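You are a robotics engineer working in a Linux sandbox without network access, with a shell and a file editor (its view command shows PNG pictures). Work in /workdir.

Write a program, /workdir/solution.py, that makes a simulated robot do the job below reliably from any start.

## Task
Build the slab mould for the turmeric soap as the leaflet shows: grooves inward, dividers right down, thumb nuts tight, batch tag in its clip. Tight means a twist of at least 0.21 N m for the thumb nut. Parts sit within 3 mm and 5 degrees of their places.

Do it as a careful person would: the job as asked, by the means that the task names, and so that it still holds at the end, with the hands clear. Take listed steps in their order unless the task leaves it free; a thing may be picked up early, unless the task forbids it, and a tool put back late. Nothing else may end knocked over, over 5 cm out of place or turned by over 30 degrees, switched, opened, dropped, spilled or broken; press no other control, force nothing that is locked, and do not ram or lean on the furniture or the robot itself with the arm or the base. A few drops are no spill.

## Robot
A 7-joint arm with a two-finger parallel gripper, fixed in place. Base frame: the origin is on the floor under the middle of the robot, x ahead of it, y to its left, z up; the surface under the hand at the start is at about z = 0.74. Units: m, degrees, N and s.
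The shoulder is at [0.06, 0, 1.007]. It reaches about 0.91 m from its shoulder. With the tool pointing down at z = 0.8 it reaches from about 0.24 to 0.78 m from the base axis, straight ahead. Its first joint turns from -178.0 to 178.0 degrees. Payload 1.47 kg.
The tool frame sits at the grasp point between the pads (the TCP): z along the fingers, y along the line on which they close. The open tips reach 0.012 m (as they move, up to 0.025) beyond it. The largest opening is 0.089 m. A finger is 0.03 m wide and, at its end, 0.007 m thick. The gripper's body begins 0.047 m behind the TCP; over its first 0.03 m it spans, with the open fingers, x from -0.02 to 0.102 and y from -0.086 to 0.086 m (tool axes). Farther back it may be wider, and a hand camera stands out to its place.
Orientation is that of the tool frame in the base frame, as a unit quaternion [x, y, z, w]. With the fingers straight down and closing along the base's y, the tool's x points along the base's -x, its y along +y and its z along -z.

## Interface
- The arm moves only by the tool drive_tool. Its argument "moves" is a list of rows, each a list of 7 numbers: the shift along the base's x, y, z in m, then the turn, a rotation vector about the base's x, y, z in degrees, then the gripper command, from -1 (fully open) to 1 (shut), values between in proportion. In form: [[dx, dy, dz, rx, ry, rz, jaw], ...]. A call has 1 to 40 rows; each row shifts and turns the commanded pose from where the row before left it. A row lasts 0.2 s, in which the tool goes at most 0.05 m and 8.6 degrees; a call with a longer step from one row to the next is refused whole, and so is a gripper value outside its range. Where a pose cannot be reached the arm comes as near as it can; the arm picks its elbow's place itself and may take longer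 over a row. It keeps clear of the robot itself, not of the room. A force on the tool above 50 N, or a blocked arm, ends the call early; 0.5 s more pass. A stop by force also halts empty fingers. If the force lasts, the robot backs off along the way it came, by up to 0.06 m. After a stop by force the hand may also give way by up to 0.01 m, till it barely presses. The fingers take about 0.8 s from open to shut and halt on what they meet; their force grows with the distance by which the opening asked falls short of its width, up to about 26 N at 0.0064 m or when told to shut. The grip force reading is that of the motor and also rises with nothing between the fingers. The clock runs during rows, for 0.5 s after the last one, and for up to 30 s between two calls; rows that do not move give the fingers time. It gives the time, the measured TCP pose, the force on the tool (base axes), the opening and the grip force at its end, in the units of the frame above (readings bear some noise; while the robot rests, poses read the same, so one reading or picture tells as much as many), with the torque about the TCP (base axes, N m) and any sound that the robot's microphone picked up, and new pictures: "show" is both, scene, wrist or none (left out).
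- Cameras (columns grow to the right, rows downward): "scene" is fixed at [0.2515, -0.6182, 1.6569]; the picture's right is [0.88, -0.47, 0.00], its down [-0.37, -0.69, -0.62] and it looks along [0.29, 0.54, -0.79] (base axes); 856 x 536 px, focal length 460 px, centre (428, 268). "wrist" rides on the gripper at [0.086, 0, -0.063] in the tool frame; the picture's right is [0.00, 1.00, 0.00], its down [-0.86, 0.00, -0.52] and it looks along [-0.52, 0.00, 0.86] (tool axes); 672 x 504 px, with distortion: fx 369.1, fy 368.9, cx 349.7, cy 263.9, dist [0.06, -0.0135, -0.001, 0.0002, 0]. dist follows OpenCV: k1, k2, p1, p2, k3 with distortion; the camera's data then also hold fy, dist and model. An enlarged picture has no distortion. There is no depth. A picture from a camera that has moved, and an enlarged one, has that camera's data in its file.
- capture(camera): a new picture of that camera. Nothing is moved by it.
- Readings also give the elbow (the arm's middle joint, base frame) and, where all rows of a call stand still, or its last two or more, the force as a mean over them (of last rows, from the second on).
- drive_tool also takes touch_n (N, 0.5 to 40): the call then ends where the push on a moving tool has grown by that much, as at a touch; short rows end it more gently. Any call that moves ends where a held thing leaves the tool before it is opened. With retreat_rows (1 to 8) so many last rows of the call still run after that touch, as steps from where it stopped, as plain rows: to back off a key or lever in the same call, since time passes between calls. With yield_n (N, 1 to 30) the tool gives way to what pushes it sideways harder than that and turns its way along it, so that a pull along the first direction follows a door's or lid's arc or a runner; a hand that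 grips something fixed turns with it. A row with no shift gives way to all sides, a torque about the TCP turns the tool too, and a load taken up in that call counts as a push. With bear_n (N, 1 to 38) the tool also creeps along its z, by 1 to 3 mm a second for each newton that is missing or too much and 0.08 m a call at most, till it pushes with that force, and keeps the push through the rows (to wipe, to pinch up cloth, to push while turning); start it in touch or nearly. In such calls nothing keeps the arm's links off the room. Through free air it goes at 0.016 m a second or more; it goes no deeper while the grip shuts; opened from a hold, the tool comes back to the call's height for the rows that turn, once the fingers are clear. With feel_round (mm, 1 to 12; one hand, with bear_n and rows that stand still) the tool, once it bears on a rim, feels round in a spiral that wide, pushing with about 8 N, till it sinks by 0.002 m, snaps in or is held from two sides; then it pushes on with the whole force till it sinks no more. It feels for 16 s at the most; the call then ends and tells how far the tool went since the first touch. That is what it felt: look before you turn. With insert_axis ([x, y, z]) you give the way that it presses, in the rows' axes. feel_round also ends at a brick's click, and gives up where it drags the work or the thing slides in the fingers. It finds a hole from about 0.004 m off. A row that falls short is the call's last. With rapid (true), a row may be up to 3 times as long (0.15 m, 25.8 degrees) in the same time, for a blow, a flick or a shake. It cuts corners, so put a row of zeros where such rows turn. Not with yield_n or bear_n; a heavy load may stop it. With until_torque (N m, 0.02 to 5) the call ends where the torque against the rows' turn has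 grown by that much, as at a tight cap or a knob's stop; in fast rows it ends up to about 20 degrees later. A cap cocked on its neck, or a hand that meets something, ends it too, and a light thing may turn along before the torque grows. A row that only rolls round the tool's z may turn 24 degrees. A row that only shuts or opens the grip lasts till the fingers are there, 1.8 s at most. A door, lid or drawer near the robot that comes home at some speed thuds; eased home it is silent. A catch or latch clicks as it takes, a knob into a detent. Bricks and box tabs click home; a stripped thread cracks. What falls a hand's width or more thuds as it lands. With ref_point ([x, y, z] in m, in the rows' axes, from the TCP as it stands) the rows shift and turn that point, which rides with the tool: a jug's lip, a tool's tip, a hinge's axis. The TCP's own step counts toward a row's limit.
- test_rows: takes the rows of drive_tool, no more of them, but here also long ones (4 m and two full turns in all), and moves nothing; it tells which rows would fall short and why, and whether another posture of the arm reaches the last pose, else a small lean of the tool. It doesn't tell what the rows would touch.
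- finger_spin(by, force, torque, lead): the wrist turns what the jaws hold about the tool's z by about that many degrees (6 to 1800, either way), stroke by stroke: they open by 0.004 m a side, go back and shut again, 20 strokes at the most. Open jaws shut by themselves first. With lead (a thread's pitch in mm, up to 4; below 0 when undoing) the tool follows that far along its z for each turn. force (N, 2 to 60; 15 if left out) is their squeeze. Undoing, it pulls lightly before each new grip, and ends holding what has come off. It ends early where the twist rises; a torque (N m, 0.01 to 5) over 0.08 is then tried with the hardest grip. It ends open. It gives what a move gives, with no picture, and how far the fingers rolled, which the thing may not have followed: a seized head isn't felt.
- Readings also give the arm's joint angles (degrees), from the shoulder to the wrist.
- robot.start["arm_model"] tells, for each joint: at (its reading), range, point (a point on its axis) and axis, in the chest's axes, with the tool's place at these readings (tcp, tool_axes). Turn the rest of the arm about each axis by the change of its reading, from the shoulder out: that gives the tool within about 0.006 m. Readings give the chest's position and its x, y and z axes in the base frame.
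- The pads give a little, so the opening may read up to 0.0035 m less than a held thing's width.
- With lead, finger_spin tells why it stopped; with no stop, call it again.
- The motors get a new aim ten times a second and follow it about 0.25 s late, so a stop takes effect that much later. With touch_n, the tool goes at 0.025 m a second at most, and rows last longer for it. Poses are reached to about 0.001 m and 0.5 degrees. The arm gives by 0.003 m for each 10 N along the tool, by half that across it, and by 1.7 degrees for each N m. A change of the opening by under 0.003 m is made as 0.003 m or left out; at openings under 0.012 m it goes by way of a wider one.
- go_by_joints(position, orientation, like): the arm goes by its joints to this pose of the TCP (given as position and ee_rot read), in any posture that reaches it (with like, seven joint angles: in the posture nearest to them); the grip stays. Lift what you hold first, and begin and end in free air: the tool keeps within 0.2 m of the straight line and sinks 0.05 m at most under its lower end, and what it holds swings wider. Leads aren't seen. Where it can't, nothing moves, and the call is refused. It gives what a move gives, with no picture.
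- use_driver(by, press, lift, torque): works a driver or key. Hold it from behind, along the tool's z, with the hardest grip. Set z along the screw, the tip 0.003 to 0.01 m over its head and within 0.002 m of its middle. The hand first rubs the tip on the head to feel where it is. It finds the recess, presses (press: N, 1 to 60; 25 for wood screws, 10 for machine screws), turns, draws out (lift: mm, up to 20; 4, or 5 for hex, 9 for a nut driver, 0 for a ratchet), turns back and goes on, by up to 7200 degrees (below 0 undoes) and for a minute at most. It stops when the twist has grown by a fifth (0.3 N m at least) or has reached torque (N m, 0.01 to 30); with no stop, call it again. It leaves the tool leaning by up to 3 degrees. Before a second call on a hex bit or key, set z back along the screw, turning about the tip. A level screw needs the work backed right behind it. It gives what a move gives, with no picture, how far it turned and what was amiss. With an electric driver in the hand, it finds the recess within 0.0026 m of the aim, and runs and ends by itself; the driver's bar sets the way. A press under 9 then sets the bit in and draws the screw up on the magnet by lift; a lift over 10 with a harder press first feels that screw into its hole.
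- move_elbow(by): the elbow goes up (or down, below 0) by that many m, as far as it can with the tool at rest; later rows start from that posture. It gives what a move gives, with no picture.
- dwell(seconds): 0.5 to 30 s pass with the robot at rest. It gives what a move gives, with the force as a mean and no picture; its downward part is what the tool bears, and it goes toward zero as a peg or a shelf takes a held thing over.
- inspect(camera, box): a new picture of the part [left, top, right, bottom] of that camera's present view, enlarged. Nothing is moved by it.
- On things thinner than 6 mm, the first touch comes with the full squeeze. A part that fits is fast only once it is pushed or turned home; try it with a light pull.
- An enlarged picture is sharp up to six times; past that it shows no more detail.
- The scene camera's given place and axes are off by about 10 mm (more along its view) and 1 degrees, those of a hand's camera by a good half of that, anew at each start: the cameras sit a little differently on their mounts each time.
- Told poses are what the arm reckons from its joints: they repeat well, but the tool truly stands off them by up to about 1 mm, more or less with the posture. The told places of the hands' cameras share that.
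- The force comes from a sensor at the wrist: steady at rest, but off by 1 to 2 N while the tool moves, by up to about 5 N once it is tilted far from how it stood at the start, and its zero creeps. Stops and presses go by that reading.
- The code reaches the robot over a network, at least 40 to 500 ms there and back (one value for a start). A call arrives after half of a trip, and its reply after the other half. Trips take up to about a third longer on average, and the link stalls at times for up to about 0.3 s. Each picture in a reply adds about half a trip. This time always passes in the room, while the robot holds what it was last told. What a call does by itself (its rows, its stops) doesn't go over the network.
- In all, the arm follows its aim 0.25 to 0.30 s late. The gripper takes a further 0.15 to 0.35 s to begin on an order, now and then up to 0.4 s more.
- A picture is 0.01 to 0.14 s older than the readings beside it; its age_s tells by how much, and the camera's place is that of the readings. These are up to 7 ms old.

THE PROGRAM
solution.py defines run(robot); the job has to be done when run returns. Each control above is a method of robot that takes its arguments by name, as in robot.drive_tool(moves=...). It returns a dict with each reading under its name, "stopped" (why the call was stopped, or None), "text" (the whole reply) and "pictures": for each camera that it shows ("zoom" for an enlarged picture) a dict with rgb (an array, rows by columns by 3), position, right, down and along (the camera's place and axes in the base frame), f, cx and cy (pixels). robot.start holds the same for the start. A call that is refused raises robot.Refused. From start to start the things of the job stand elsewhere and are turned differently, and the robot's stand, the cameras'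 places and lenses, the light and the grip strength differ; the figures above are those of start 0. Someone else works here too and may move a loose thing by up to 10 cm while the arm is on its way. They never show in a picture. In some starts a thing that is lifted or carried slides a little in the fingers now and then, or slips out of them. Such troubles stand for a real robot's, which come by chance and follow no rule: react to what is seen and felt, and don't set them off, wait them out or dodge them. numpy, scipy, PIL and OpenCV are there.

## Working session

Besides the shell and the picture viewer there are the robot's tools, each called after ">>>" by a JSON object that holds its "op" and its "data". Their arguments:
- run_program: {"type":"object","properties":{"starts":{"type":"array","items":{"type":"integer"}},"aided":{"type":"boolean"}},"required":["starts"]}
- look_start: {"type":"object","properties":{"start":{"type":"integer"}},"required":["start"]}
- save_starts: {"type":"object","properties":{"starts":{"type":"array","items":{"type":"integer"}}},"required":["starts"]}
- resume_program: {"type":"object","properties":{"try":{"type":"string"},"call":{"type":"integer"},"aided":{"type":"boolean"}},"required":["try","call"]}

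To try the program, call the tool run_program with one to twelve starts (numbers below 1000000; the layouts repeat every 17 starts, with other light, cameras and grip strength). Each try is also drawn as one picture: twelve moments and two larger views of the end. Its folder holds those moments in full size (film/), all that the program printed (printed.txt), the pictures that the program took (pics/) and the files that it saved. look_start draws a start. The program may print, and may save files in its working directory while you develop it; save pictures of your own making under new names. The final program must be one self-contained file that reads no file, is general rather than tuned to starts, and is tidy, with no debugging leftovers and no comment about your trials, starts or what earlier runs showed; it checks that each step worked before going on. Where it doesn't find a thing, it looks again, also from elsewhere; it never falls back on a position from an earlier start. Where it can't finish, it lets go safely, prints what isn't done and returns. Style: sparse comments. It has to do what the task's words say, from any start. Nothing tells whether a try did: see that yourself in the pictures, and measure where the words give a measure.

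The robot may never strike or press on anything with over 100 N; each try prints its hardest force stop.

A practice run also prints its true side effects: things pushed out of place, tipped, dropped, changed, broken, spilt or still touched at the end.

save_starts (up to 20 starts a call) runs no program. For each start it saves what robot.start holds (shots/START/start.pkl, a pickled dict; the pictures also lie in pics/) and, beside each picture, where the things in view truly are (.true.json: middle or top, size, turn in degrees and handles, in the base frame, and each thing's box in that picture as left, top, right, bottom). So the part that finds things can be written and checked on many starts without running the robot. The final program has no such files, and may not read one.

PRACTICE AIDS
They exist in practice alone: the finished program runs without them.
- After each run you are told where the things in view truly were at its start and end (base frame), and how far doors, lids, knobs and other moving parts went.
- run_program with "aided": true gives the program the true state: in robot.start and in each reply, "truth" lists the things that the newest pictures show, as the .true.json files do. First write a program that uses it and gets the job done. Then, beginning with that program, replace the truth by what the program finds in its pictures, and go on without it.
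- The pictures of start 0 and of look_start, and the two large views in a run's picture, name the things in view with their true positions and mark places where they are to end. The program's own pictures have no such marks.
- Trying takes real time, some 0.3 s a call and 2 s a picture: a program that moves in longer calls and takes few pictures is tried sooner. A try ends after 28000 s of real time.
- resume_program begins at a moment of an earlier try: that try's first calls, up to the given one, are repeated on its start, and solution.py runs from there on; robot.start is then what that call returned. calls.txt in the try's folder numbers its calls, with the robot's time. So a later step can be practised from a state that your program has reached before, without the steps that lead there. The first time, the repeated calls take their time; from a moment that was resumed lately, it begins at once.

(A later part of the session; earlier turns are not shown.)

```bash
cd /workdir && cat src/c_shapes.py src/d_edges.py
```

```text
# ---------------------------------------------------------------- shapes

class Shape:
    """A block with notches and upright holes, in mm: kept as boxes and as points along its edges."""

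    def __init__(self, size, cuts=(), holes=(), rounding=0.6, centre=(0, 0, 0)):
        self.half = np.array(size) / 2 * MM
        self.rounding = rounding * MM
        self.edges = np.zeros((0, 4, 3))
        cuts = np.array(cuts, float).reshape(-1, 2, 3) * MM
        grid = [np.unique(np.clip(np.r_[-h, h, cuts[:, :, a].ravel()], -h, h)) for a, h in enumerate(self.half)]
        middles = np.stack(np.meshgrid(*[(g[1:] + g[:-1]) / 2 for g in grid], indexing="ij"), -1)
        full = np.ones(middles.shape[:3], bool)
        for lo, hi in cuts:
            full &= ~((middles > lo) & (middles < hi)).all(-1)
        self.boxes = np.array([[[g[i + k] for g, i in zip(grid, cell)] for k in (0, 1)] for cell in np.argwhere(full)])
        full = np.pad(full, 1)
        for a, b, c in ((0, 1, 2), (1, 2, 0), (2, 0, 1)):
            cells, axes = full.transpose(a, b, c), np.eye(3)[[a, b, c]]
            for i, j, k in np.ndindex(len(grid[a]) - 1, len(grid[b]), len(grid[c])):
                around = cells[i + 1, j:j + 2, k:k + 2]
                if around.sum() == 1 and grid[a][i + 1] - grid[a][i] > 2.5 * MM:
                    u, v = 1 - 2 * np.argwhere(around)[0]
                    ends = [[s, grid[b][j], grid[c][k]] @ axes for s in grid[a][i:i + 2]]
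                    self.add_line(*ends, u * axes[1], v * axes[2])
        for x in holes:
            for side in (-1, 1):
                self.add_ring(np.array([x * MM, 0, side * self.half[2]]), -4 * MM, side * EZ)
        self.edges[:, 0] += np.array(centre) * MM
        self.boxes += np.array(centre) * MM
        self.hull = np.array([[self.boxes[:, 0].min(0), self.boxes[:, 1].max(0)]])

    def add_line(self, a, b, face, other):
        length = norm(b - a)
        n = int(np.clip(np.sqrt(length / MM) * 1.5, 4, 30))
        rows = [[a + s * (b - a), (b - a) / length, face, other] for s in (np.arange(n) + 0.75) / (n + 0.5)]
        self.edges = np.concatenate([self.edges, rows])

    def add_ring(self, centre, radius, face, n=16, lobes=0.0):
        """A rim round an upright axis; a radius below zero is a hole's."""
        rows = []
        for angle in 2 * np.pi * np.arange(n) / n:
            ray, r = rot(EZ, angle) @ EX, abs(radius) + lobes * np.cos(8 * angle)
            along = unit(r * np.cross(EZ, ray) - 8 * lobes * np.sin(8 * angle) * ray)
            rows.append([centre + r * ray, along, face, np.sign(radius) * np.cross(along, EZ)])
        self.edges = np.concatenate([self.edges, rows])


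def grooves(places, width, face):
    return [[(x - width / 2, face - 4, -99), (x + width / 2, 99, 99)] for x in places]


def slots(places, side):
    """Slots to the middle from the top (side 1) or the bottom (side -1), with wider mouths."""
    return [np.sort([(x - half, -99, side * z), (x + half, 99, side * 99)], axis=0)
            for x in places for half, z in ((2.7, -0.5), (3.7, 22.6))]


STUDS = np.array([(-134, -88, 0), (-134, 88, 0), (134, 88, 0), (134, -88, 0)]) * MM
STUD_HEIGHT = 0.073
SHEET = np.array([(-108, -79, 0), (108, -79, 0), (108, 79, 0), (-108, 79, 0)]) * MM
CROSSINGS = (-66, -22, 22, 66)


def base_shape():
    shape = Shape((320, 240, 20), rounding=0, centre=(0, 0, -10))
    shape.edges = shape.edges[:0]
    for a, b in zip(SHEET, np.roll(SHEET, 1, 0)):
        shape.add_line(a, (a + b) / 2, EZ, EZ)
        shape.add_line((a + b) / 2, b, EZ, EZ)
    studs = [[p - [0.003, 0.003, 0], p + [0.003, 0.003, STUD_HEIGHT]] for p in STUDS]
    shape.boxes = shape.hull = np.concatenate([shape.boxes, studs])
    return shape


def nut_shape():
    shape = Shape((28, 28, 17), rounding=0.8)
    shape.edges = shape.edges[:0]
    for z, side in ((0.0085, 1), (-0.0035, -1)):
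        shape.add_ring(z * EZ, 0.01335, side * EZ, 48, lobes=0.0006)
        shape.add_ring(side * 0.0085 * EZ, -0.0031, side * EZ)
    shape.add_ring(-0.0085 * EZ, 0.007, -EZ)
    shape.boxes = np.array([[(-x, -y, z), (x, y, 8.5)] for x, y, z in
                            ((11, 4.5, -3), (4.5, 11, -3), (8.5, 8.5, -3), (4.5, 4.5, -8.5))]) * MM
    return shape


def tag_shape():
    shape = Shape((50, 3, 82), [[(-99, -9, -99), (-12, 9, 3)], [(12, -9, -99), (99, 9, 3)]])
    shape.hull = np.array([[(-25, -1.5, 3), (25, 1.5, 41)], [(-12, -1.5, -41), (12, 1.5, 3)]]) * MM
    return shape


SHAPES = {
    "base": base_shape(),
    "clip": Shape((35, 13.4, 13.6), [[(-12.5, -2, -99), (12.5, 2, 99)]], centre=(0, -110, 6.8)),
    "long wall": Shape((292, 18, 50), grooves((-114, 114), 13.4, 9) + grooves(CROSSINGS, 5.4, 9), holes=(-134, 134)),
    "short wall": Shape((164.6, 12, 50), grooves((-27, 27), 5.4, 6)),
    "long divider": Shape((222.6, 4, 50), slots(CROSSINGS, 1), rounding=0.3),
    "cross divider": Shape((164.6, 4, 50), slots((-27, 27), -1), rounding=0.3),
    "clamp bar": Shape((208, 34, 12), holes=(-88, 88)),
    "thumb nut": nut_shape(),
    "batch tag": tag_shape(),
}


class Part:
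    def __init__(self, kind, T, shape=None):
        self.kind = kind
        self.shape = shape or SHAPES[kind]
        self.T = T
        self.place = None
        self.support = 1.0

    @property
    def p(self):
        return self.T[:3, 3]


def gripper_boxes(opening):
    """The fingers, their links and the body, in the tool frame."""
    y, tip = opening / 2, tip_reach(opening)
    half = np.array([[(-0.015, y, tip - 0.034), (0.015, y + 0.010, tip)],
                     [(-0.016, y, tip - 0.052), (0.016, y + 0.016, tip - 0.034)],
                     [(-0.019, y, tip - 0.075), (0.019, y + 0.030, tip - 0.052)],
                     [(-0.020, 0.0, -0.12), (0.020, y / 2 + 0.052, tip - 0.070)]])
    return np.concatenate([half, np.sort(half * [1, -1, 1], axis=1)])


def fingertips(opening):
    """The outline of the nearly shut fingers, a known target in the tool frame."""
    shape = Shape((1, 1, 1), rounding=0, centre=(0, 0, -200))
    shape.edges = shape.edges[:0]
    for side in (-1, 1):
        for x, inner, outer, top in ((15, 2, 7, 23.4), (10, 8, 13.5, 11.3)):
            corners = [(x, inner, top), (x, outer, top), (x, outer, top - 16)]
            a, b, c = (np.array(corners) * MM + opening / 2 * EY) * [1, side, 1]
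            shape.add_line(a, b, EX, EZ)
            shape.add_line(b, c, EX, side * EY)
    return shape


def gap(Ta, a, Tb, b):
    """The least clearance between boxes a at Ta and boxes b at Tb; below zero where they overlap."""
    T = inv(Ta) @ Tb
    R = T[:3, :3]
    apart = apply(T, b.mean(1))[None] - a.mean(1)[:, None]
    half_a, half_b = (a[:, 1] - a[:, 0])[:, None] / 2, (b[:, 1] - b[:, 0])[None] / 2
    along_a = np.abs(apart) - half_a - half_b @ np.abs(R).T
    along_b = np.abs(apart @ R) - half_b - half_a @ np.abs(R)
    return np.maximum(along_a.max(2), along_b.max(2)).min()


def hand_boxes(opening):
    """All of the hand that may strike something, in the tool frame."""
    y, tip = opening / 2, tip_reach(opening)
    half = np.array([[(-0.015, y, tip - 0.013), (0.015, y + 0.007, tip)],
                     [(-0.015, y, tip - 0.045), (0.015, y + 0.0135, tip - 0.013)],
                     [(-0.018, y, tip - 0.062), (0.018, y + 0.026, tip - 0.045)],
                     [(-0.020, 0.0, -0.090), (0.020, y / 2 + 0.062, -0.040)],
                     [(0.0, 0.0, -0.120), (0.115, 0.030, -0.047)],
                     [(-0.045, 0.0, -0.250), (0.045, 0.050, -0.080)]])
    return np.concatenate([half, np.sort(half * [1, -1, 1], axis=1)])


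# ---------------------------------------------------------------- fitting shapes to pictures

CAMERA = pose([0.087, 0, -0.0627], np.array([[0, 1, 0], [-0.8561, 0, -0.5168], [-0.5168, 0, 0.8561]]).T)


class Lens:
    """What all pictures share: the camera's true seat, and the colour of the light."""

    def __init__(self):
        self.seat = np.eye(4)
        self.cast = np.zeros(3)


class View:
    def __init__(self, picture, tool, opening, lens):
        self.rgb = picture["rgb"].astype(np.float32)
        axes = np.array([picture["right"], picture["down"], picture["along"]]).T
        self.told = pose(picture["position"], Rotation.from_matrix(axes).as_matrix())
        self.f = picture["f"]
        self.centre = np.array([picture["cx"], picture["cy"]]) - 0.5
        self.size = np.array(self.rgb.shape[1::-1])
        self.tool, self.opening, self.lens = tool, opening, lens
        self.masks = None

    @property
    def camera(self):
        return self.told @ self.lens.seat

    def project(self, P):
        d = apply(inv(self.camera), P)
        return d[..., :2] / np.maximum(d[..., 2:], 1e-3) * self.f + self.centre

    def rays(self, uv):
        return np.concatenate([(uv - self.centre) / self.f, np.ones_like(uv[..., :1])], -1) @ self.camera[:3, :3].T

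    def on_plane(self, uv, z):
        d, eye = self.rays(uv), self.camera[:3, 3]
        return eye + d * (z - eye[2]) / np.minimum(d[..., 2:], -1e-3)

    def sample(self, uv, image=None):
        image = self.rgb if image is None else image
        return cv2.remap(image, uv.astype(np.float32), None, cv2.INTER_LINEAR, borderMode=cv2.BORDER_REPLICATE)

    def behind(self, P, T, boxes, margin=0.0):
        """Which of the points the boxes at T hide."""
        back = inv(T)
        eye = apply(back, self.camera[:3, 3])
        d = apply(back, P) - eye
        t = (boxes + [[-margin], [margin]] - eye) / np.where(np.abs(d) < 1e-9, 1e-9, d)[:, None, None]
        near, far = np.minimum(t[:, :, 0], t[:, :, 1]).max(2), np.maximum(t[:, :, 0], t[:, :, 1]).min(2)
        return ((near < far) & (near < 1) & (far > 0)).any(1)

    def covered(self, T, boxes, margin):
        """The pixels in which the boxes at T show."""
        width, height = self.size // 3
        uv = np.stack(np.meshgrid(np.arange(width), np.arange(height)), -1).reshape(-1, 2) * 3.0 + 1
        hit = self.behind(self.camera[:3, 3] + 2 * self.rays(uv), T, boxes, margin).reshape(height, width)
        return cv2.resize(hit.astype(np.float32), tuple(self.size.tolist())) > 0.3

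    def sees(self, P, others=()):
        uv = self.project(P)
        seen = ((uv > 4) & (uv < self.size - 5)).all(1)
        seen[seen] = ~self.behind(P[seen], self.tool, gripper_boxes(self.opening), 0.0008)
        for other in others:
            seen[seen] = ~self.behind(P[seen], other.T, other.shape.hull, -0.0003)
        return seen


class Trace:
    """The edges of a part that one view shows, with the picture's contrast across them."""

    def __init__(self, part, view, others, reach, frame=None):
        frame = part.T if frame is None else frame
        R, camera = part.T[:3, :3], view.camera
        P = apply(part.T, part.shape.edges[:, 0])
        along, a, b = (part.shape.edges[:, k] @ R.T for k in (1, 2, 3))
        ray = unit(camera[:3, 3] - P)
        facing = np.stack([(a * ray).sum(1), (b * ray).sum(1)])
        keep = (facing.max(0) > 0.1) & (np.abs((along * ray).sum(1)) < 0.97)
        lifted = P + 0.0002 * (a + b)
        if part.kind != "fingers":
            keep[keep] = view.sees(lifted[keep], [other for other in others if other is not part])
        keep[keep] = ~view.behind(lifted[keep], part.T, part.shape.boxes)
        self.n = int(keep.sum())
        if not self.n:
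            return
        P, along, a, b, facing = P[keep], along[keep], a[keep], b[keep], facing[:, keep]
        flank = unit(np.cross(along, ray[keep]))
        flank *= np.sign((flank * (a + b)).sum(1, keepdims=True) + 1e-9)
        flank[facing.min(0) > 0] = unit(a + b)[facing.min(0) > 0]
        P = P + part.shape.rounding * (flank - a - b)
        self.local = part.shape.edges[keep]
        self.uv = view.project(P)
        slope = np.stack([view.project(P + 1e-5 * e) - self.uv for e in np.eye(3)], -1) / 1e-5
        tangent = unit(np.einsum("nij,nj->ni", slope, along))
        self.normal = tangent[:, ::-1] * [1, -1]
        outward = np.where((facing[0] > facing[1])[:, None], b, a)
        self.normal *= np.where(np.einsum("ni,nij,nj->n", self.normal, slope, outward) < 0, -1, 1)[:, None]
        g = np.einsum("ni,nij->nj", self.normal, slope)
        self.by_part = np.hstack([g @ frame[:3, :3], np.cross(P - frame[:3, 3], g) @ frame[:3, :3]])
        self.by_seat = -np.hstack([g @ camera[:3, :3], np.cross(P - camera[:3, 3], g) @ camera[:3, :3]])
        self.steps = np.arange(-reach - 1, reach + 1.1, 0.5)
        across = self.uv[:, None] + self.steps[:, None] * self.normal[:, None]
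        self.colours = sum(view.sample(across + s * tangent[:, None]) for s in (-1.5, 0, 1.5)) / 3
        change = self.colours[:, 3:] - self.colours[:, :-3]
        self.steps = self.steps[3:] - 0.75
        self.contrast = norm(change, axis=2)
        relative = self.contrast / (norm(self.colours[:, 3:] + self.colours[:, :-3], axis=2) / 2 + 40)
        self.score = relative ** 2 / (relative ** 2 + 0.07 ** 2)
        self.peaks = np.zeros(self.score.shape, bool)
        self.peaks[:, 1:-1] = (self.contrast[:, 1:-1] >= self.contrast[:, :-2]) & (self.contrast[:, 1:-1] > self.contrast[:, 2:])

    def nearest(self, window):
        """Offset in pixels of the best edge near each point, and how clear it is."""
        rows = np.arange(self.n)
        worth = self.peaks * self.score * np.exp(-0.5 * (self.steps / window) ** 2)
        k = np.clip(worth.argmax(1), 1, len(self.steps) - 2)
        before, at, after = (self.contrast[rows, k + i] for i in (-1, 0, 1))
        offset = self.steps[k] + 0.25 * (after - before) / np.maximum(2 * at - before - after, 1e-6)
        return offset, self.score[rows, k] * self.peaks[rows, k]

    def votes(self, moves):
        """How well the edges are borne out after each of the small moves."""
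        ridge = cv2.GaussianBlur((self.peaks * self.score).astype(np.float32), (9, 1), 1.8) * 4.5
        k = np.rint((moves @ self.by_part.T - self.steps[0]) * 2).astype(int)
        inside = (k >= 0) & (k < len(self.steps))
        return (ridge[np.arange(self.n), np.clip(k, 0, len(self.steps) - 1)] * inside).sum(1)


def traces(group, views, others, reach):
    found = (Trace(part, view, others, reach, group[0].T) for part in group for view in views)
    return [trace for trace in found if trace.n]


def nudge(group, step):
    """Moves parts as one, by a step in the first one's frame."""
    motion = group[0].T @ twist(step) @ inv(group[0].T)
    for part in group:
        part.T = motion @ part.T


def search(group, views, others, spans):
    """Moves parts to the best place on a grid; spans maps one or two of the six freedoms to a range."""
    found = traces(group, views, others, 1)
    if not found:
        return
    lever = np.percentile(np.abs(np.vstack([trace.by_part for trace in found])), 90, axis=0)
    reach = min(70, 3 + int(sum(lever[k] * span for k, span in spans.items())))
    axes = [np.linspace(-span, span, 2 * int(min(30, lever[k] * span / 1.2 + 1)) + 1) for k, span in spans.items()]
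    moves = np.zeros((np.prod([len(axis) for axis in axes]), 6))
    moves[:, list(spans)] = np.stack(np.meshgrid(*axes), -1).reshape(-1, len(axes))
    votes = sum(trace.votes(moves) for trace in traces(group, views, others, reach))
    far = sum((moves[:, k] / span) ** 2 for k, span in spans.items())
    nudge(group, moves[np.argmax(votes - far)])


def refine(group, views, others, spread, lens=None, windows=(2.5, 1.5, 1.0, 1.0)):
    """Least squares on the edges; spread is the doubt in the six freedoms, in mm and degrees.

    With lens, its seat is fitted too. Returns the share of the visible edge points that are borne out, and their number.
    """
    doubt = np.array(spread) * [MM, MM, MM, DEG, DEG, DEG]
    if lens:
        doubt = np.r_[doubt, [0.01] * 3 + [0.02] * 3]
    total, support, count = np.zeros(len(doubt)), 0.0, 0
    for window in windows:
        reach = int(2 * window + 1)
        found = traces(group, views, others, reach)
        if not found:
            return 0.0, 0
        for view in views if lens and window < 5 else ():
            tips = Trace(Part("fingers", view.tool, fingertips(view.opening)), view, (), reach)
            tips.by_part *= 0
            found.append(tips)
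        J = np.vstack([np.hstack([trace.by_part, trace.by_seat]) for trace in found])[:, :len(doubt)] * doubt
        offset, clear = np.hstack([trace.nearest(window) for trace in found])
        step = np.zeros(len(doubt))
        for scale in np.array([1.0, 0.7, 0.5, 0.5]) * window + 0.3:
            weight = clear / (1 + ((offset - J @ step) / scale) ** 2) ** 2
            step = np.linalg.solve(J.T * weight @ J + np.eye(len(doubt)), J.T * weight @ offset - total)
        total += step
        nudge(group, step[:6] * doubt[:6])
        if lens:
            lens.seat = lens.seat @ twist(step[6:] * doubt[6:])
        support = np.mean(np.minimum(1, clear / 0.3) * np.exp(-0.5 * (offset - J @ step) ** 2))
        count = len(offset)
    return support, count
```

```bash
cd /workdir && cat src/e_find.py src/f_plan.py
```

```text
# ---------------------------------------------------------------- finding the parts

TABLE = 0.74
COLOUR = {"clamp bar": "brown", "cross divider": "blue", "long divider": "white", "long wall": "wood",
          "short wall": "wood", "batch tag": "yellow", "thumb nut": "dark"}
TURNED_OVER = pose(R=rot(EX, np.pi))


def ramp(x, zero, one):
    return np.clip((x - zero) / (one - zero), 0, 1)


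def colour_cast(views):
    pixels = np.log(np.vstack([view.rgb[:300:4, ::4].reshape(-1, 3) for view in views]) + 4)
    return np.median(pixels - pixels[:, 1:2], axis=0)


def colour_masks(view):
    if view.masks is None:
        hidden = view.covered(view.tool, gripper_boxes(view.opening), 0.002)
        logs = (np.log(cv2.GaussianBlur(view.rgb, (3, 3), 0.7) + 4) - view.lens.cast).astype(np.float32)
        red, blue, light = logs[..., 0] - logs[..., 1], logs[..., 2] - logs[..., 1], logs.mean(-1)
        coarse = (np.where(hidden, np.median(light[~hidden]), light)[::4, ::4] * 44).astype(np.uint8)
        light = light - cv2.resize(cv2.medianBlur(coarse, 41).astype(np.float32) / 44, light.shape[::-1])
        warm = ramp(red + 0.35 * blue, 0.055, 0.085)
        view.masks = {"hidden": hidden,
                      "wood": warm * ramp(red + blue, 0.05, 0.0) * ramp(blue, -0.8, -0.65),
                      "brown": warm * ramp(red + blue, 0.0, 0.05),
                      "blue": ramp(blue - red, 0.25, 0.4),
                      "yellow": ramp(blue, -0.65, -0.8),
                      "white": ramp(np.hypot(red, blue), 0.13, 0.08) * ramp(light, 0.05, 0.2),
                      "dark": ramp(np.hypot(red, blue - 0.03), 0.17, 0.11) * ramp(light, -0.3, -0.55)}
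    return view.masks


class Plan:
    """A level grid of places, onto which pictures are laid."""
    CELL = 0.0015

    def __init__(self, frame, low, high):
        xs, ys = (np.arange(lo, hi, self.CELL) for lo, hi in zip(low, high))
        self.frame, self.low = frame, np.array(low)
        self.points = apply(frame, np.stack([*np.meshgrid(xs, ys), np.zeros((len(ys), len(xs)))], -1))

    def layers(self, views, images, z):
        """What each image shows at the height z; not a number where it shows nothing."""
        self.points[..., 2] = z
        return np.array([cv2.remap(image, view.project(self.points).astype(np.float32), None, cv2.INTER_LINEAR,
                                   borderValue=np.nan) for view, image in zip(views, images)])

    def section(self, views, images, z):
        """The cut at the height z through what has the colour from every side."""
        layers = self.layers(views, images, z)
        return np.nan_to_num(np.fmin.reduce(layers)) * ((~np.isnan(layers)).sum(0) >= min(2, len(views)))

    def place(self, cell, yaw, z):
        T = self.frame @ pose([*(self.low + np.array(cell) * self.CELL), 0], rot(EZ, yaw))
        T[2, 3] = z
        return T

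    def matches(self, image, rectangles, z, least, yaws=range(0, 180, 2)):
        """Poses at which a weighted sum of means over rectangles (weight, length, width) peaks, the best first."""
        rows, columns = np.nonzero(image > 0.5)
        if not len(rows):
            return []
        centre = np.array([columns.min() + columns.max(), rows.min() + rows.max()]) / 2
        side = int(np.hypot(np.ptp(columns), np.ptp(rows))) + 60
        peaks = []
        for yaw in np.radians(yaws):
            R = rot(EZ, yaw)[:2, :2]
            back = np.c_[R, centre - R @ [side / 2, side / 2]]
            turned = cv2.warpAffine(image, back, (side, side), flags=cv2.INTER_LINEAR | cv2.WARP_INVERSE_MAP)
            score = sum(weight * cv2.blur(turned, tuple(int(s / self.CELL) | 1 for s in size))
                        for weight, *size in rectangles)
            for _ in range(8):
                _, best, _, (x, y) = cv2.minMaxLoc(score)
                if best < least:
                    break
                peaks.append((best, self.place(back @ [x, y, 1], yaw, z)))
                dx, dy = (int(s / self.CELL * 0.7) + 6 for s in rectangles[0][1:])
                score[max(0, y - dy):y + dy, max(0, x - dx):x + dx] = 0
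        return [T for _, T in sorted(peaks, key=lambda peak: -peak[0])]


def band(inner, outer):
    """The rectangles whose sum is the mean between an inner and an outer one."""
    a, b = np.prod(inner), np.prod(outer)
    return [(b / (b - a), *outer), (-a / (b - a), *inner)]


def minus(rectangles):
    return [(-weight, *size) for weight, *size in rectangles]


def find_base(views, held=()):
    """The base as a wooden frame round its liner, with the clip on the robot's side."""
    plan = Plan(np.eye(4), (0.1, -0.6), (0.95, 0.75))
    images = []
    for view in views:
        masks = colour_masks(view)
        hidden = masks["hidden"] | sum(view.covered(part.T, part.shape.hull, 0.004) for part in held).__gt__(0)
        images.append(np.where(hidden, np.nan, masks["wood"] + masks["brown"]).astype(np.float32))
    layers = plan.layers(views, images, TABLE + 0.02)
    image = (np.nansum(layers, 0) / np.maximum(1, (~np.isnan(layers)).sum(0))).astype(np.float32)
    frame = band((0.22, 0.16), (0.32, 0.24)) + minus(band((0.33, 0.25), (0.36, 0.28))) + [(-0.3, 0.2, 0.14)]
    for T in plan.matches(image, frame, TABLE + 0.02, 0.3):
        return T if T[:2, 1] @ T[:2, 3] > 0 else T @ pose(R=rot(EZ, np.pi))
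    return None


def unexplained(view, colour, known):
    """The colour's mask; not a number where the hand or a known part may account for the pixel."""
    masks = colour_masks(view)
    image = np.where(masks["hidden"], np.nan, masks[colour]).astype(np.float32)
    for part in known:
        if (part, "cover") not in masks or masks[part, "cover"][0] is not part.T:
            masks[part, "cover"] = part.T, view.covered(part.T, part.shape.hull, 0.0015)
        own = {"base": ("wood", "brown", "white"), "clip": ("dark",)}.get(part.kind) or (COLOUR[part.kind],)
        if colour in own:
            image[masks[part, "cover"][1] & (image > 0.3)] = np.nan
        if part.kind != "base":
            image[masks[part, "cover"][1] & ((image < 0.5) | (colour in own))] = np.nan
    return image


def lock_on(part, views, others, rough=1.0):
    """Fits a roughly placed part in all six freedoms. Returns its support and the number of its edge points."""
    length = part.shape.half.max()
    for scale in (rough, 0.5 * rough):
        search([part], views, others, {1: 0.005 * scale, 5: min(0.4, 0.005 * scale / length)})
        search([part], views, others, {2: 0.006 * scale, 4: min(0.2, 0.008 * scale / length)})
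        search([part], views, others, {0: 0.1 * length * scale + 0.003, 3: 0.1 * scale})
    turn = 0.3 / length
    refine([part], views, others, [3, 3, 3, 5, turn, turn])
    return refine([part], views, others, [2, 2, 2, 3, turn, turn], windows=(1.5, 1.0))


def best_fit(kind, poses, views, others, rough=1.0):
    """The best of the fits from these poses, as a part with its support."""
    fits = []
    for T in poses:
        part = Part(kind, T)
        part.support, count = lock_on(part, views, others, rough)
        part.support *= count > 40
        fits.append(((part.support - 0.55) * np.sqrt(count), part))
    part = max(fits, key=lambda fit: fit[0])[1]
    if part.T[2, 2] < 0 and ("wall" in kind or "bar" in kind):
        part.T = part.T @ pose(R=rot(EY, np.pi))
    return part


def overlaps(part, others, slack=0.002):
    inner = part.shape.hull + np.minimum(slack, part.shape.half / 2) * [[1], [-1]]
    return any(gap(part.T, inner, other.T, other.shape.hull) < -0.001 for other in others if other is not part)


def upright_parts(kind, plan, views, known):
    """Guesses for parts that stand on the table or on a board."""
    length, width, height = 2 * SHAPES[kind].half
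    images = [unexplained(view, COLOUR[kind], known) for view in views]
    racked = "divider" in kind or "tag" in kind
    cut = TABLE + height + (0.007 if kind == "long divider" else -0.001)
    size = (0.022, 0.022) if kind == "thumb nut" else (length, width)
    outline = [(1, *size)] + minus(band(np.add(size, 0.004), np.add(size, 0.02)))
    yaws = [0] if kind == "thumb nut" else range(0, 180, 2)
    guesses = []
    for T in plan.matches(plan.section(views, images, cut), outline, TABLE + height / 2 + 0.004 * (1 + racked), 0.35, yaws):
        guess = Part(kind, T)
        if all(gap(T, guess.shape.hull, other.T, other.shape.hull) > -0.002 * (kind == "clamp bar") + 0.003 * racked
               for other in guesses) and len(guesses) < 8:
            guesses.append(guess)
    return guesses


def surface(shape, rng, n=360):
    """Points on a shape's hull, their normals and the area that each stands for."""
    points, normals, areas = [], [], []
    total = sum(2 * (hi - lo).prod() * (1 / (hi - lo)).sum() for lo, hi in shape.hull)
    for lo, hi in shape.hull:
        for axis, side in np.ndindex(3, 2):
            area = (hi - lo).prod() / (hi - lo)[axis]
            P = rng.uniform(lo, hi, (int(n * area / total) + 4, 3))
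            P[:, axis] = (lo, hi)[side][axis]
            points.append(P)
            normals += [np.eye(3)[axis] * (2 * side - 1)] * len(P)
            areas += [area / len(P)] * len(P)
    return np.vstack(points), np.array(normals), np.array(areas)


def cover_colour(kind, start, views, images):
    """The pose near start at which the part's outline covers the most of its colour and the least else."""
    rng = np.random.default_rng(0)
    P, N, areas = surface(SHAPES[kind], rng)
    worth = [np.pad(np.nan_to_num(2 * image - 1), 1) for image in images]
    mean = np.zeros(6)
    spread = np.diag(np.square([0.012, 0.008, 0.012, 0.45, 0.12, 0.08]))
    for _ in range(12):
        tries = rng.multivariate_normal(mean, spread, 200)
        R = start[:3, :3] @ Rotation.from_euler("xyz", tries[:, 3:]).as_matrix()
        points = P @ R.transpose(0, 2, 1) + (start[:3, 3] + tries[:, :3] @ start[:3, :3].T)[:, None]
        normals = N @ R.transpose(0, 2, 1)
        score = -np.maximum(0, TABLE - 0.001 - points[..., 2].min(1)) * 30
        for view, image in zip(views, worth):
            ray = view.camera[:3, 3] - points
            x, y = np.moveaxis(np.clip(np.rint(view.project(points)) + 1, 0, view.size + 1).astype(int), -1, 0)
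            score = score + (np.maximum(0, (normals * ray).sum(2)) / norm(ray, axis=2) ** 3 * image[y, x]) @ areas
        elite = tries[np.argsort(score)[-25:]]
        mean, spread = elite.mean(0), 0.75 * np.cov(elite.T) + 0.25 * spread
    return start @ pose(mean[:3], Rotation.from_euler("xyz", mean[3:]).as_matrix()), np.sort(score)[-25:].mean()


def fallen_part(kind, plan, views, known):
    """A part in any posture, from the patches of its colour that nothing known accounts for."""
    shape = SHAPES[kind]
    images = [unexplained(view, COLOUR[kind], known) for view in views]
    patches = []
    for z in TABLE + np.array([0.01, 0.025, 0.05, 0.075]):
        solid = cv2.morphologyEx((plan.section(views, images, z) > 0.5).astype(np.uint8), cv2.MORPH_OPEN, np.ones((3, 3)))
        count, labels, stats, _ = cv2.connectedComponentsWithStats(cv2.morphologyEx(solid, cv2.MORPH_CLOSE, np.ones((7, 7))))
        for k in range(1, count):
            size = stats[k, cv2.CC_STAT_AREA] * plan.CELL ** 2 / (4 * np.sort(shape.half)[1:].prod())
            if 0.12 < size < 2.5:
                cells = np.argwhere(labels == k)[:, ::-1]
                axis = np.linalg.eigh(np.cov(cells.T))[1][:, 1]
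                patches.append((abs(np.log(size)), plan.place(cells.mean(0), heading(axis), z)))
    tried = []
    for _, T in sorted(patches, key=lambda patch: patch[0]):
        if len(tried) == 4 or any(norm((T[:3, 3] - p)[:2]) < 0.025 for p in tried):
            continue
        tried.append(T[:3, 3])
        near = [k for k, view in enumerate(views) if view.sees(apply(T, shape.half * [[-0.5], [0], [0.5]])).any()]
        near_views, near_images = [views[k] for k in near], [images[k] for k in near]
        if kind == "thumb nut":
            starts = [T @ pose(R=rot(EZ, yaw * DEG) @ rot(EX, tilt * DEG)) for tilt, step in
                      ((0, 360), (180, 360), (47, 30), (90, 30)) for yaw in range(0, 360, step)]
            starts = [pose(cover_colour(kind, T, near_views, near_images)[0][:3, 3])[:3, 3]] and starts
        else:
            yaws = range(0, 360, 90) if kind == "batch tag" else [0]
            rolls = (0, 45, 90, 135)
            covers = [cover_colour(kind, T @ pose(R=rot(EZ, yaw * DEG) @ rot(EX, roll * DEG)), near_views, near_images)
                      for yaw in yaws for roll in rolls]
            covers.sort(key=lambda cover: -cover[1])
            starts = [cover @ flip for cover, _ in covers[:2] for flip in (np.eye(4), TURNED_OVER)]
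        part = best_fit(kind, starts, near_views, known)
        log('    fallen?', kind, part.p * 1e3, part.T[2, :3], round(part.support, 2))  # dev
        if part.support > 0.62 and not overlaps(part, known):
            return part
    return None


def find_parts(views, mould, wanted):
    """The loose parts that the views show; wanted tells how many of each kind there are."""
    plan = Plan(mould[0].T, (-0.72, -0.3), (0.72, 0.3))
    found = []
    for kind in COLOUR:
        if not wanted[kind]:
            continue
        guesses = upright_parts(kind, plan, views, mould + found)
        fits = []
        for guess in guesses:
            flips = [np.eye(4)] + [pose(R=rot(EZ, np.pi))] * ("wall" in kind) + [pose(R=rot(EZ, np.pi / 8))] * ("nut" in kind)
            others = mould + found + [other for other in guesses if other is not guess]
            fits.append(best_fit(kind, [guess.T @ flip for flip in flips], views, others))
            log('    guess', kind, fits[-1].p * 1e3, round(fits[-1].support, 2))  # dev
        for part in sorted(fits, key=lambda part: -part.support):
            if part.support > 0.66 and sum(p.kind == kind for p in found) < wanted[kind] and not overlaps(part, mould + found):
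                found.append(part)
    for kind in COLOUR:
        while sum(part.kind == kind for part in found) < wanted[kind]:
            part = fallen_part(kind, plan, views, mould + found)
            if part is None:
                break
            found.append(part)
    return found


# ---------------------------------------------------------------- places and grips

HALF_TURN = pose(R=rot(EZ, np.pi))
ACROSS = rot(EZ, np.pi / 2)
PLACES = {
    "long wall": [pose([0, 0.0884, 0.025], rot(EZ, np.pi)), pose([0, -0.0884, 0.025])],
    "short wall": [pose([0.114, 0, 0.025], ACROSS), pose([-0.114, 0, 0.025], ACROSS.T)],
    "long divider": [pose([0, y * MM, 0.025]) for y in (27, -27)],
    "cross divider": [pose([x * MM, 0, 0.025], ACROSS) for x in CROSSINGS],
    "clamp bar": [pose([x * MM, 0, 0.056], ACROSS) for x in (-134, 134)],
    "thumb nut": [pose(p + 0.0705 * EZ) for p in STUDS],
    "batch tag": [pose([0, -0.11, 0.041])],
}
ENTRY = {"long wall": 0.073, "short wall": 0.05, "long divider": 0.05, "cross divider": 0.05,
         "clamp bar": 0.023, "thumb nut": 0.011, "batch tag": 0.0136}
DEPTHS = {"clamp bar": (10,), "thumb nut": (13,), "batch tag": (34, 20)}
PITCHES = (0, 10, -10, 20, -20, 28, -28, 36, -36, 45, -45)


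class Grip:
    """A way to hold a part: the tool's pose G in the part's frame."""

    def __init__(self, G, width, cost, spare=0.014):
        self.G, self.width, self.cost = G, width, cost
        self.opening = width + spare
        self.lever = None

    def start(self, T):
        """The tool's pose at which it is about to shut on the part at T."""
        return T @ (self.G if self.lever is None else self.lever[0])


def grip_from(side, height, width, yaw, pitch, depth, offset, cost):
    """Fingers down onto the face that the rotation side turns up, their lowest corner depth below it."""
    R = hand(yaw, pitch)
    lead = max(0.0, depth - 0.015 * abs(np.sin(pitch)))
    tip = np.array([offset, 0, height - depth + 0.015 * abs(np.sin(pitch))]) + R[:, 2] * [1, 1, 0] * lead / 2
    return Grip(pose(R=side) @ pose(tip - R[:, 2] * tip_reach(width), R), width, cost + 3 * abs(pitch) + 25 * abs(offset))


def offsets(part, far=False):
    """Places along a part to hold it at; far from its middle it cannot be carried, only pulled."""
    if part.kind in ("thumb nut", "batch tag"):
        return [0.0]
    limit = part.shape.half[0] - 0.03 if far else 0.03 if part.kind == "long wall" else 0.045
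    return [s * x for x in np.arange(0.045 * far, limit + 1e-6, 0.015) for s in (1, -1)][0 if far else 1:]


def top_grips(part, far=False):
    """Grips from the top, by the thickness, with which a part can be put in."""
    half, nut = part.shape.half, part.kind == "thumb nut"
    depths = DEPTHS.get(part.kind, (38, 28, 18))
    return [grip_from(np.eye(3), half[2], 2 * half[1], yaw * DEG, pitch * DEG, depth * MM, offset, 0.4 * rank)
            for yaw in range(0, 360, 45 if nut else 180) for pitch in ([0] if nut else PITCHES)
            for rank, depth in enumerate(depths) for offset in offsets(part, far)]


def flat_grips(part, far=False):
    """Grips across a plate that lies on its face."""
    half, up = part.shape.half, np.sign(part.T[2, 1])
    depth = 2 * half[1] + (0.002 if half[1] < 0.003 else -0.002)
    side, middle = rot(EX, -up * np.pi / 2), 0.0
    if part.kind == "batch tag":
        side, middle = np.array([EZ, np.cross(up * EY, EZ), up * EY]).T, 0.022
    return [grip_from(side, half[1], 0.05, yaw * DEG, pitch * DEG, depth, offset + middle, 0)
            for yaw in (0, 180) for pitch in (PITCHES if half[1] > 0.003 else PITCHES[:3]) for offset in offsets(part, far)]


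def lever_grips(part):
    """Grips by the thickness on a flat plate with air under its top edge: the lower finger tips it up first."""
    half, up = part.shape.half, np.sign(part.T[2, 1])
    foot, corner = half * [0, -up, -1], half * [0, -up, 1]
    grips = []
    for angle, depth, yaw, pitch in product((20, 30, 40, 46), (24, 18, 14), (0, 180), (0, 15, -15)):
        R = rot(EX, -up * angle * DEG)
        tipped = pose(foot - R @ foot, R)
        grip = grip_from(np.eye(3), half[2], 2 * half[1], yaw * DEG, pitch * DEG, depth * MM, 0, angle / 40 - depth / 15)
        grip.opening = (grip.width + depth * MM * np.sin(angle * DEG) + 0.008) / np.cos(angle * DEG)
        under = corner - apply(tipped, corner) + up * R[:, 1] * ((grip.opening - grip.width) / 2 - 0.003)
        grip.lever = shifted(tipped @ grip.G, under), tipped
        grips.append(grip)
    return grips


def nut_grips(part):
    """Grips on a nut in any posture, closing level, and the turn about that line that brings it nearer to upright."""
    axis = part.T[:3, 2]
    tilt = np.arccos(np.clip(axis[2], -1, 1))
    yaws = [heading(-axis), heading(axis)] if 0.2 < tilt < 2.9 else np.radians(range(0, 360, 45))
    grips = []
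    for yaw, pitch in product(yaws, PITCHES):
        R = hand(yaw, pitch * DEG)
        tip = part.p + R[:, 2] * 0.004
        tip[2] = max(tip[2], lowest(part.T, part.shape.boxes) + 0.015 * abs(np.sin(pitch * DEG)))
        grips.append(Grip(inv(part.T) @ pose(tip - R[:, 2] * tip_reach(0.028), R), 0.028, 2 * abs(pitch * DEG)))
    return grips


def lowest(T, boxes):
    return (apply(T, boxes.mean(1))[:, 2] - (boxes[:, 1] - boxes[:, 0]) / 2 @ np.abs(T[2, :3])).min()


def shelves(part, mould):
    """Poses on the half-built mould, in its frame, at which a flat plate has air under its top edge."""
    kind, half = part.kind, part.shape.half
    flat = rot(EX, np.sign(part.T[2, 1]) * np.pi / 2)
    if kind == "batch tag":
        return [pose([s * 0.130, y, 0.062 + half[1]], rot(EZ, yaw) @ flat) for s in (-1, 1) for y in (0, 0.02, -0.02)
                for yaw in (np.pi / 2, -np.pi / 2) if (rot(EZ, yaw) @ flat)[0, 2] * s > 0]
    lines = [(np.array([0, 0, 0.05]), EY)]
    if "wall" in kind:
        lines = []
        for wall in (other for other in mould if other.kind == "long wall"):
            low, middle = (-0.12, 0.105) if kind == "long wall" else (-0.052, half[0])
            side = np.array([1, np.sign(wall.place[1, 3]), 1])
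            slope = unit(np.array([0, 0.0794 - low, 0.05]))
            lines.append(((low * EY + slope * middle) * side, slope * side))
    poses = []
    for (middle, slope), x, way in product(lines, np.arange(-6, 7) * 0.011, (1, -1)):
        along = slope * way
        face = np.cross(EX, slope * np.sign(slope[1]))
        poses.append(pose(middle + x * EX + face * half[1], np.array([along, np.cross(face, along), face]).T @ flat))
    return poses
```

```bash
cd /workdir && cat src/g_job.py dev/prelude.py dev/run_survey.py dev/lib.py dev/show.py
```

```text
# ---------------------------------------------------------------- the job

CLEAR = TABLE + 0.125
SWEEP = [((0, -0.06, 0.38), (0, -0.06, 0), 0)] + [
    ((side * x, y, z), (side * to_x, to_y, 0), 0) for side in (-1, 1)
    for (x, y, z), (to_x, to_y) in (((0.19, -0.07, 0.36), (0.30, -0.06)), ((0.34, -0.15, 0.33), (0.34, -0.16)),
                                    ((0.47, -0.07, 0.36), (0.42, -0.06)), ((0.35, 0.03, 0.37), (0.37, 0.02)))]


class Job:
    def __init__(self, robot):
        self.robot, self.arm, self.lens = robot, Arm(robot), Lens()
        self.base = self.site = None
        self.mould, self.loose, self.room = [], [], []
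        self.held = self.grip = self.taken_at = None
        self.lost_at = None

    @property
    def parts(self):
        return self.mould + self.loose

    def free_places(self, kind):
        return [place for place in PLACES[kind]
                if not any(part.kind == kind and norm(part.place[:3, 3] - place[:3, 3]) < 0.01 for part in self.mould)]

    # ------------------------------------------------------------ moving about

    def raised(self, T):
        low = lowest(T, hand_boxes(self.arm.opening))
        if self.held:
            low = min(low, lowest(T @ inv(self.grip.G), self.held.shape.hull))
        return self.arm.within_reach(shifted(T, max(0, CLEAR - low) * EZ))

    def travel(self, T):
        """Goes to T, or to above it, at a height that clears everything."""
        arm = self.arm
        for _ in range(3):
            start, end = self.raised(arm.aim), self.raised(T)
            stop = arm.move(start, *[self.raised(P) for P in arm.line(start, end, 0.034, 7 * DEG)], step=0.045, turn=8.4 * DEG, rest=2)
            self.check_hold()
            if not stop and apart(arm.T, end) < 0.004:
                return arm.elbow_up()
            log('   travel short', mm(inv(end) @ arm.T), arm.reply['joint angles'])  # dev
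            arm.aim = arm.T
            arm.move(self.raised(shifted(arm.aim, 0.03 * EZ)))
            arm.unwind()
            arm.elbow_up()
        raise Trouble("the arm does not get to its place")

    def check_hold(self):
        if self.held and self.arm.opening < min(self.grip.width - 0.002, 0.8 * self.grip.width):
            log('   DROPPED', self.arm.T[:3, 3] * 1e3)  # dev
            self.held, self.lost_at = None, self.arm.T[:3, 3]
            raise Surprise("the part slipped out")

    def creep(self, T, touch=6.0, step=0.005):
        """Moves to T until it touches something; returns how far it is left from T."""
        stop = self.arm.move(T, step=step, touch_n=touch, rest=1)
        self.check_hold()
        return norm(self.arm.T[:3, 3] - T[:3, 3]) + 1e-6 if stop else 0.0

    def release(self):
        arm = self.arm
        arm.shift((arm.T[2, 3] - arm.aim[2, 3]) * EZ)
        arm.grip(self.grip.width + 0.008)
        self.held = None
        self.withdraw()

    def withdraw(self):
        self.arm.move(self.arm.within_reach(self.arm.aim @ pose(-0.055 * EZ)), step=0.015)

    # ------------------------------------------------------------ looking

    def look(self):
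        picture = self.robot.inspect(camera="wrist", box=[0, 0, 672, 504])
        keep(self, picture)  # dev
        if self.held:
            self.held.T = self.arm.T @ inv(self.grip.G)
        return View(picture["pictures"]["zoom"], self.arm.T, self.arm.opening, self.lens)

    def peer(self, eye, target, yaw=0, frame=None):
        """A picture from eye toward target, both in the base's frame, from as near as the arm gets."""
        frame = self.base.T if frame is None else frame
        eye, target = apply(frame, [eye, target])
        for _ in range(3):
            along = unit(target - eye)
            down = unit(np.cross(along, rot(EZ, yaw * DEG) @ frame[:3, 0]))
            T = self.arm.within_reach(pose(eye, np.array([np.cross(down, along), down, along]).T) @ inv(CAMERA))
            eye = apply(T, CAMERA[:3, 3])
        if not self.held:
            self.arm.jaw = jaw_for(0.005)
        self.travel(T)
        self.arm.rest(2)
        return self.look()

    def search_base(self):
        views = []
        for bearing in np.radians([-35, 10, 55, 100, -80]):
            self.travel(pose(self.arm.shoulder * [1, 1, 0] + rot(EZ, bearing) @ [0.42, 0, 1.15], hand(bearing, 40 * DEG)))
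            self.arm.rest(2)
            views.append(self.look())
            if len(views) >= 3:
                if self.base is None:
                    self.lens.cast = colour_cast(views)
                T = find_base(views, [self.held] * bool(self.held))
                if T is not None:
                    return T
        raise Trouble("the mould base is not to be seen")

    def begin(self):
        """Finds the base, and with its liner the true seat of the camera."""
        arm = self.arm
        arm.jaw = jaw_for(0.005)
        arm.shift(max(0, 1.1 - arm.aim[2, 3]) * EZ)
        arm.unwind()
        arm.elbow_up()
        for _ in range(3):
            self.lens.seat = np.eye(4)
            T = self.search_base()
            self.base = Part("base", T)
            views = [self.peer(eye, (0, -0.01, 0), yaw) for eye, yaw in
                     (((0.11, -0.04, 0.22), -100), ((0.1, 0.03, 0.25), -20), ((0, 0, 0.3), 0),
                      ((-0.1, 0.03, 0.25), 20), ((-0.11, -0.04, 0.22), 100))]
            for windows in ((16, 12, 10, 8), (10, 8, 6, 5), (4, 3, 2.5), (2.5, 1.5, 1, 1)):
                support, _ = refine([self.base], views, [], [5, 5, 3, 0.1, 0.1, 2], self.lens, windows)
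            log('cal %.2f' % support, 'seat', mm(self.lens.seat), 'base', mm(inv(T) @ self.base.T))  # dev
            if support > 0.8:
                self.mould = [self.base, Part("clip", self.base.T)]
                self.site = self.base.T
                self.room = surroundings(self.site)
                return
        raise Trouble("the mould base cannot be measured")

    def track_mould(self, views, span=0.004):
        """Follows the mould by small moves; tells whether the views bear it out."""
        before = [part.T for part in self.mould]
        search(self.mould, views, self.parts, {0: span, 1: span})
        if span > 0.005:
            for spans in ({0: 0.004, 5: 0.04}, {1: 0.004, 5: 0.02}, {0: 0.003, 1: 0.003}):
                search(self.mould, views, self.parts, spans)
        support, count = refine(self.mould, views, self.parts, [2, 2, 0.5, 0.03, 0.03, 0.5])
        log('   mould %.2f %d' % (support, count), mm(inv(before[0]) @ self.base.T))  # dev
        if support > 0.62 and count > 15:
            return True
        for part, T in zip(self.mould, before):
            part.T = T
        return False

    def overview(self):
        """A picture of the whole mould, wherever it has got to."""
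        for _ in range(3):
            view = self.peer((0, -0.02, 0.29), (0, -0.045, 0))
            if self.track_mould([view]) or self.track_mould([view], 0.015):
                return view
            nudge(self.mould, untwist(inv(self.base.T) @ self.search_base()))
        raise Trouble("the mould is not to be made out")

    def survey(self, kind):
        """Finds all loose parts anew, and looks closer until one of this kind is among them."""
        self.loose = []
        self.overview()
        wanted = {name: len(self.free_places(name)) for name in PLACES}
        views = [self.peer(*sight, frame=self.site) for sight in SWEEP]
        spots = [] if self.lost_at is None else [apply(inv(self.site), self.lost_at) * [1, 1, 0]]
        spots += [np.array([x, y, 0]) for x in (0.33, -0.38, 0) for y in (-0.12, 0.06)]
        self.loose = find_parts(views, self.mould, wanted)
        for spot in spots:
            if sum(part.kind == kind for part in self.loose) == wanted[kind]:
                break
            views += [self.peer(spot + [x, y, 0.26], spot - 0.02 * EY, yaw, self.site)
                      for x, y, yaw in ((-0.08, -0.03, 50), (0.08, -0.03, -50), (0, 0.03, 0))]
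            self.loose = find_parts(views, self.mould, wanted)
        self.lost_at = None
        log('survey', ' '.join('%s%s%.0f' % (p.kind[0], p.kind.split()[1][0], p.support * 100) for p in self.loose), len(views))  # dev


import pickle, traceback
np.set_printoptions(precision=1, suppress=True, linewidth=170)
LOG = open('log.txt', 'w'); SHOTS = []; JOB = []
def log(*a): print(*a, file=LOG, flush=True)
def mm(T): return untwist(T) * [1e3, 1e3, 1e3, 57.3, 57.3, 57.3]
def keep(job, reply):
    import sys
    f = sys._getframe(2); name = f.f_code.co_name
    if name == 'peer': name = f.f_back.f_code.co_name
    JOB[:] = [job]
    SHOTS.append(dict(reply['pictures']['zoom'], name=name, T=job.arm.T, w=job.arm.opening, truth=reply.get('truth'), seat=job.lens.seat, cast=job.lens.cast,
                      j=job.arm.reply['joint angles'], t=job.arm.reply['time_s'], held=job.held and (job.held.kind, job.grip.G),
                      parts=[(p.kind, p.T.copy(), p.place) for p in job.parts]))
    log('   [%d %s %.0fs]' % (len(SHOTS) - 1, name, job.arm.reply['time_s']))
def surroundings(T): return []
def run(robot):
    job = Job(robot)
    try:
        job.begin(); job.survey('thumb nut'); job.look()
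    except Exception:
        log(traceback.format_exc())
    pickle.dump(SHOTS, open('shots.pkl', 'wb'))
import sys, pickle, glob
sys.path.insert(0,'/workdir')
import numpy as np, cv2
VERB=[0]
def load(*names):
    g={'log':lambda *a: VERB[0] and print(*a)}
    fs=sorted(glob.glob('/workdir/src/*.py'))
    exec(compile(''.join(open(f).read() for f in fs),'allsrc','exec'),g)
    return g
globals().update(load())
np.set_printoptions(precision=2,suppress=True,linewidth=170)
def save(name,im): cv2.imwrite(name,np.ascontiguousarray(im[...,::-1]))
def tile(ims,nc):
    h=max(i.shape[0] for i in ims); w=max(i.shape[1] for i in ims)
    W=np.zeros((h*((len(ims)+nc-1)//nc),w*nc,3),np.uint8)
    for k,i in enumerate(ims): W[h*(k//nc):h*(k//nc)+i.shape[0],w*(k%nc):w*(k%nc)+i.shape[1]]=i
    return W
KIND={'long mould wall':'long wall','short mould wall':'short wall','mould base':'base'}
def truth_parts(tr):
    out=[]
    for t in tr:
        k=KIND.get(t['name'],t['name'])
        if k not in SHAPES: continue
        c=np.array(t['centre'],float); yaw=t['yaw']*DEG
        if k=='base': c[2]=0.76
        if k=='clamp bar': yaw+=np.pi/2
        p=Part(k,pose(c,rot(EZ,yaw))); p.tilt=t.get('tilt',0); p.true=p.T.copy(); out.append(p)
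    return out
def load_run(path):
    S=pickle.load(open(path+'/shots.pkl','rb')); lens=Lens()
    V={s['name']:View(s,s['T'],s['w'],lens) for s in S}
    parts=[]
    for s in S:
        for p in truth_parts(s['truth'] or []):
            if not any(q.kind==p.kind and np.linalg.norm(q.p-p.p)<0.005 for q in parts): parts.append(p)
    return V,parts,lens
def overlay(view,parts,others=None,scale=1,gain=1):
    im=cv2.resize(np.clip(view.rgb*gain,0,255).astype(np.uint8),None,fx=scale,fy=scale,interpolation=cv2.INTER_CUBIC)
    for p in parts:
        t=Trace(p,view,parts if others is None else others,3)
        if not t.n: continue
        o,c=t.nearest(1.0)
        for uv,oo,cc in zip(t.uv,o,c):
            q=(uv+.5)*scale-.5
            cv2.circle(im,(int(round(q[0])),int(round(q[1]))),1 if scale>1 else 0,(0,255,0) if cc>.3 and abs(oo)<1 else (255,0,0),-1)
    return im
def mm(T): return untwist(T)*[1e3,1e3,1e3,57.3,57.3,57.3]
def shot_view(s):
    lens=Lens(); lens.seat=s['seat']; return View(s,s['T'],s['w'],lens)
def shot_parts(s):
    out=[]
    for k,T,pl in s['parts']:
        p=Part(k,T.copy()); p.place=pl; out.append(p)
    return out
from lib import *
run=sys.argv[1]; S=pickle.load(open('runs/'+run+'/shots.pkl','rb'))
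if len(sys.argv)==2: print([(i,s['name']) for i,s in enumerate(S)]); sys.exit()
ims=[]
for a in sys.argv[2:]:
    s=S[int(a.rstrip('o'))]; lens=Lens(); lens.seat=s.get('seat',np.eye(4)); v=View(s,s['T'],s['w'],lens); im=s['rgb'].copy()
    if a.endswith('o'): im=overlay(v,[Part(k,T) for k,T,_ in s['parts']])
    cv2.putText(im,a+' '+s['name'],(5,15),0,.5,(255,0,255)); ims.append(im)
save('/tmp/m.png',tile(ims,2 if len(ims)<5 else 3))
```

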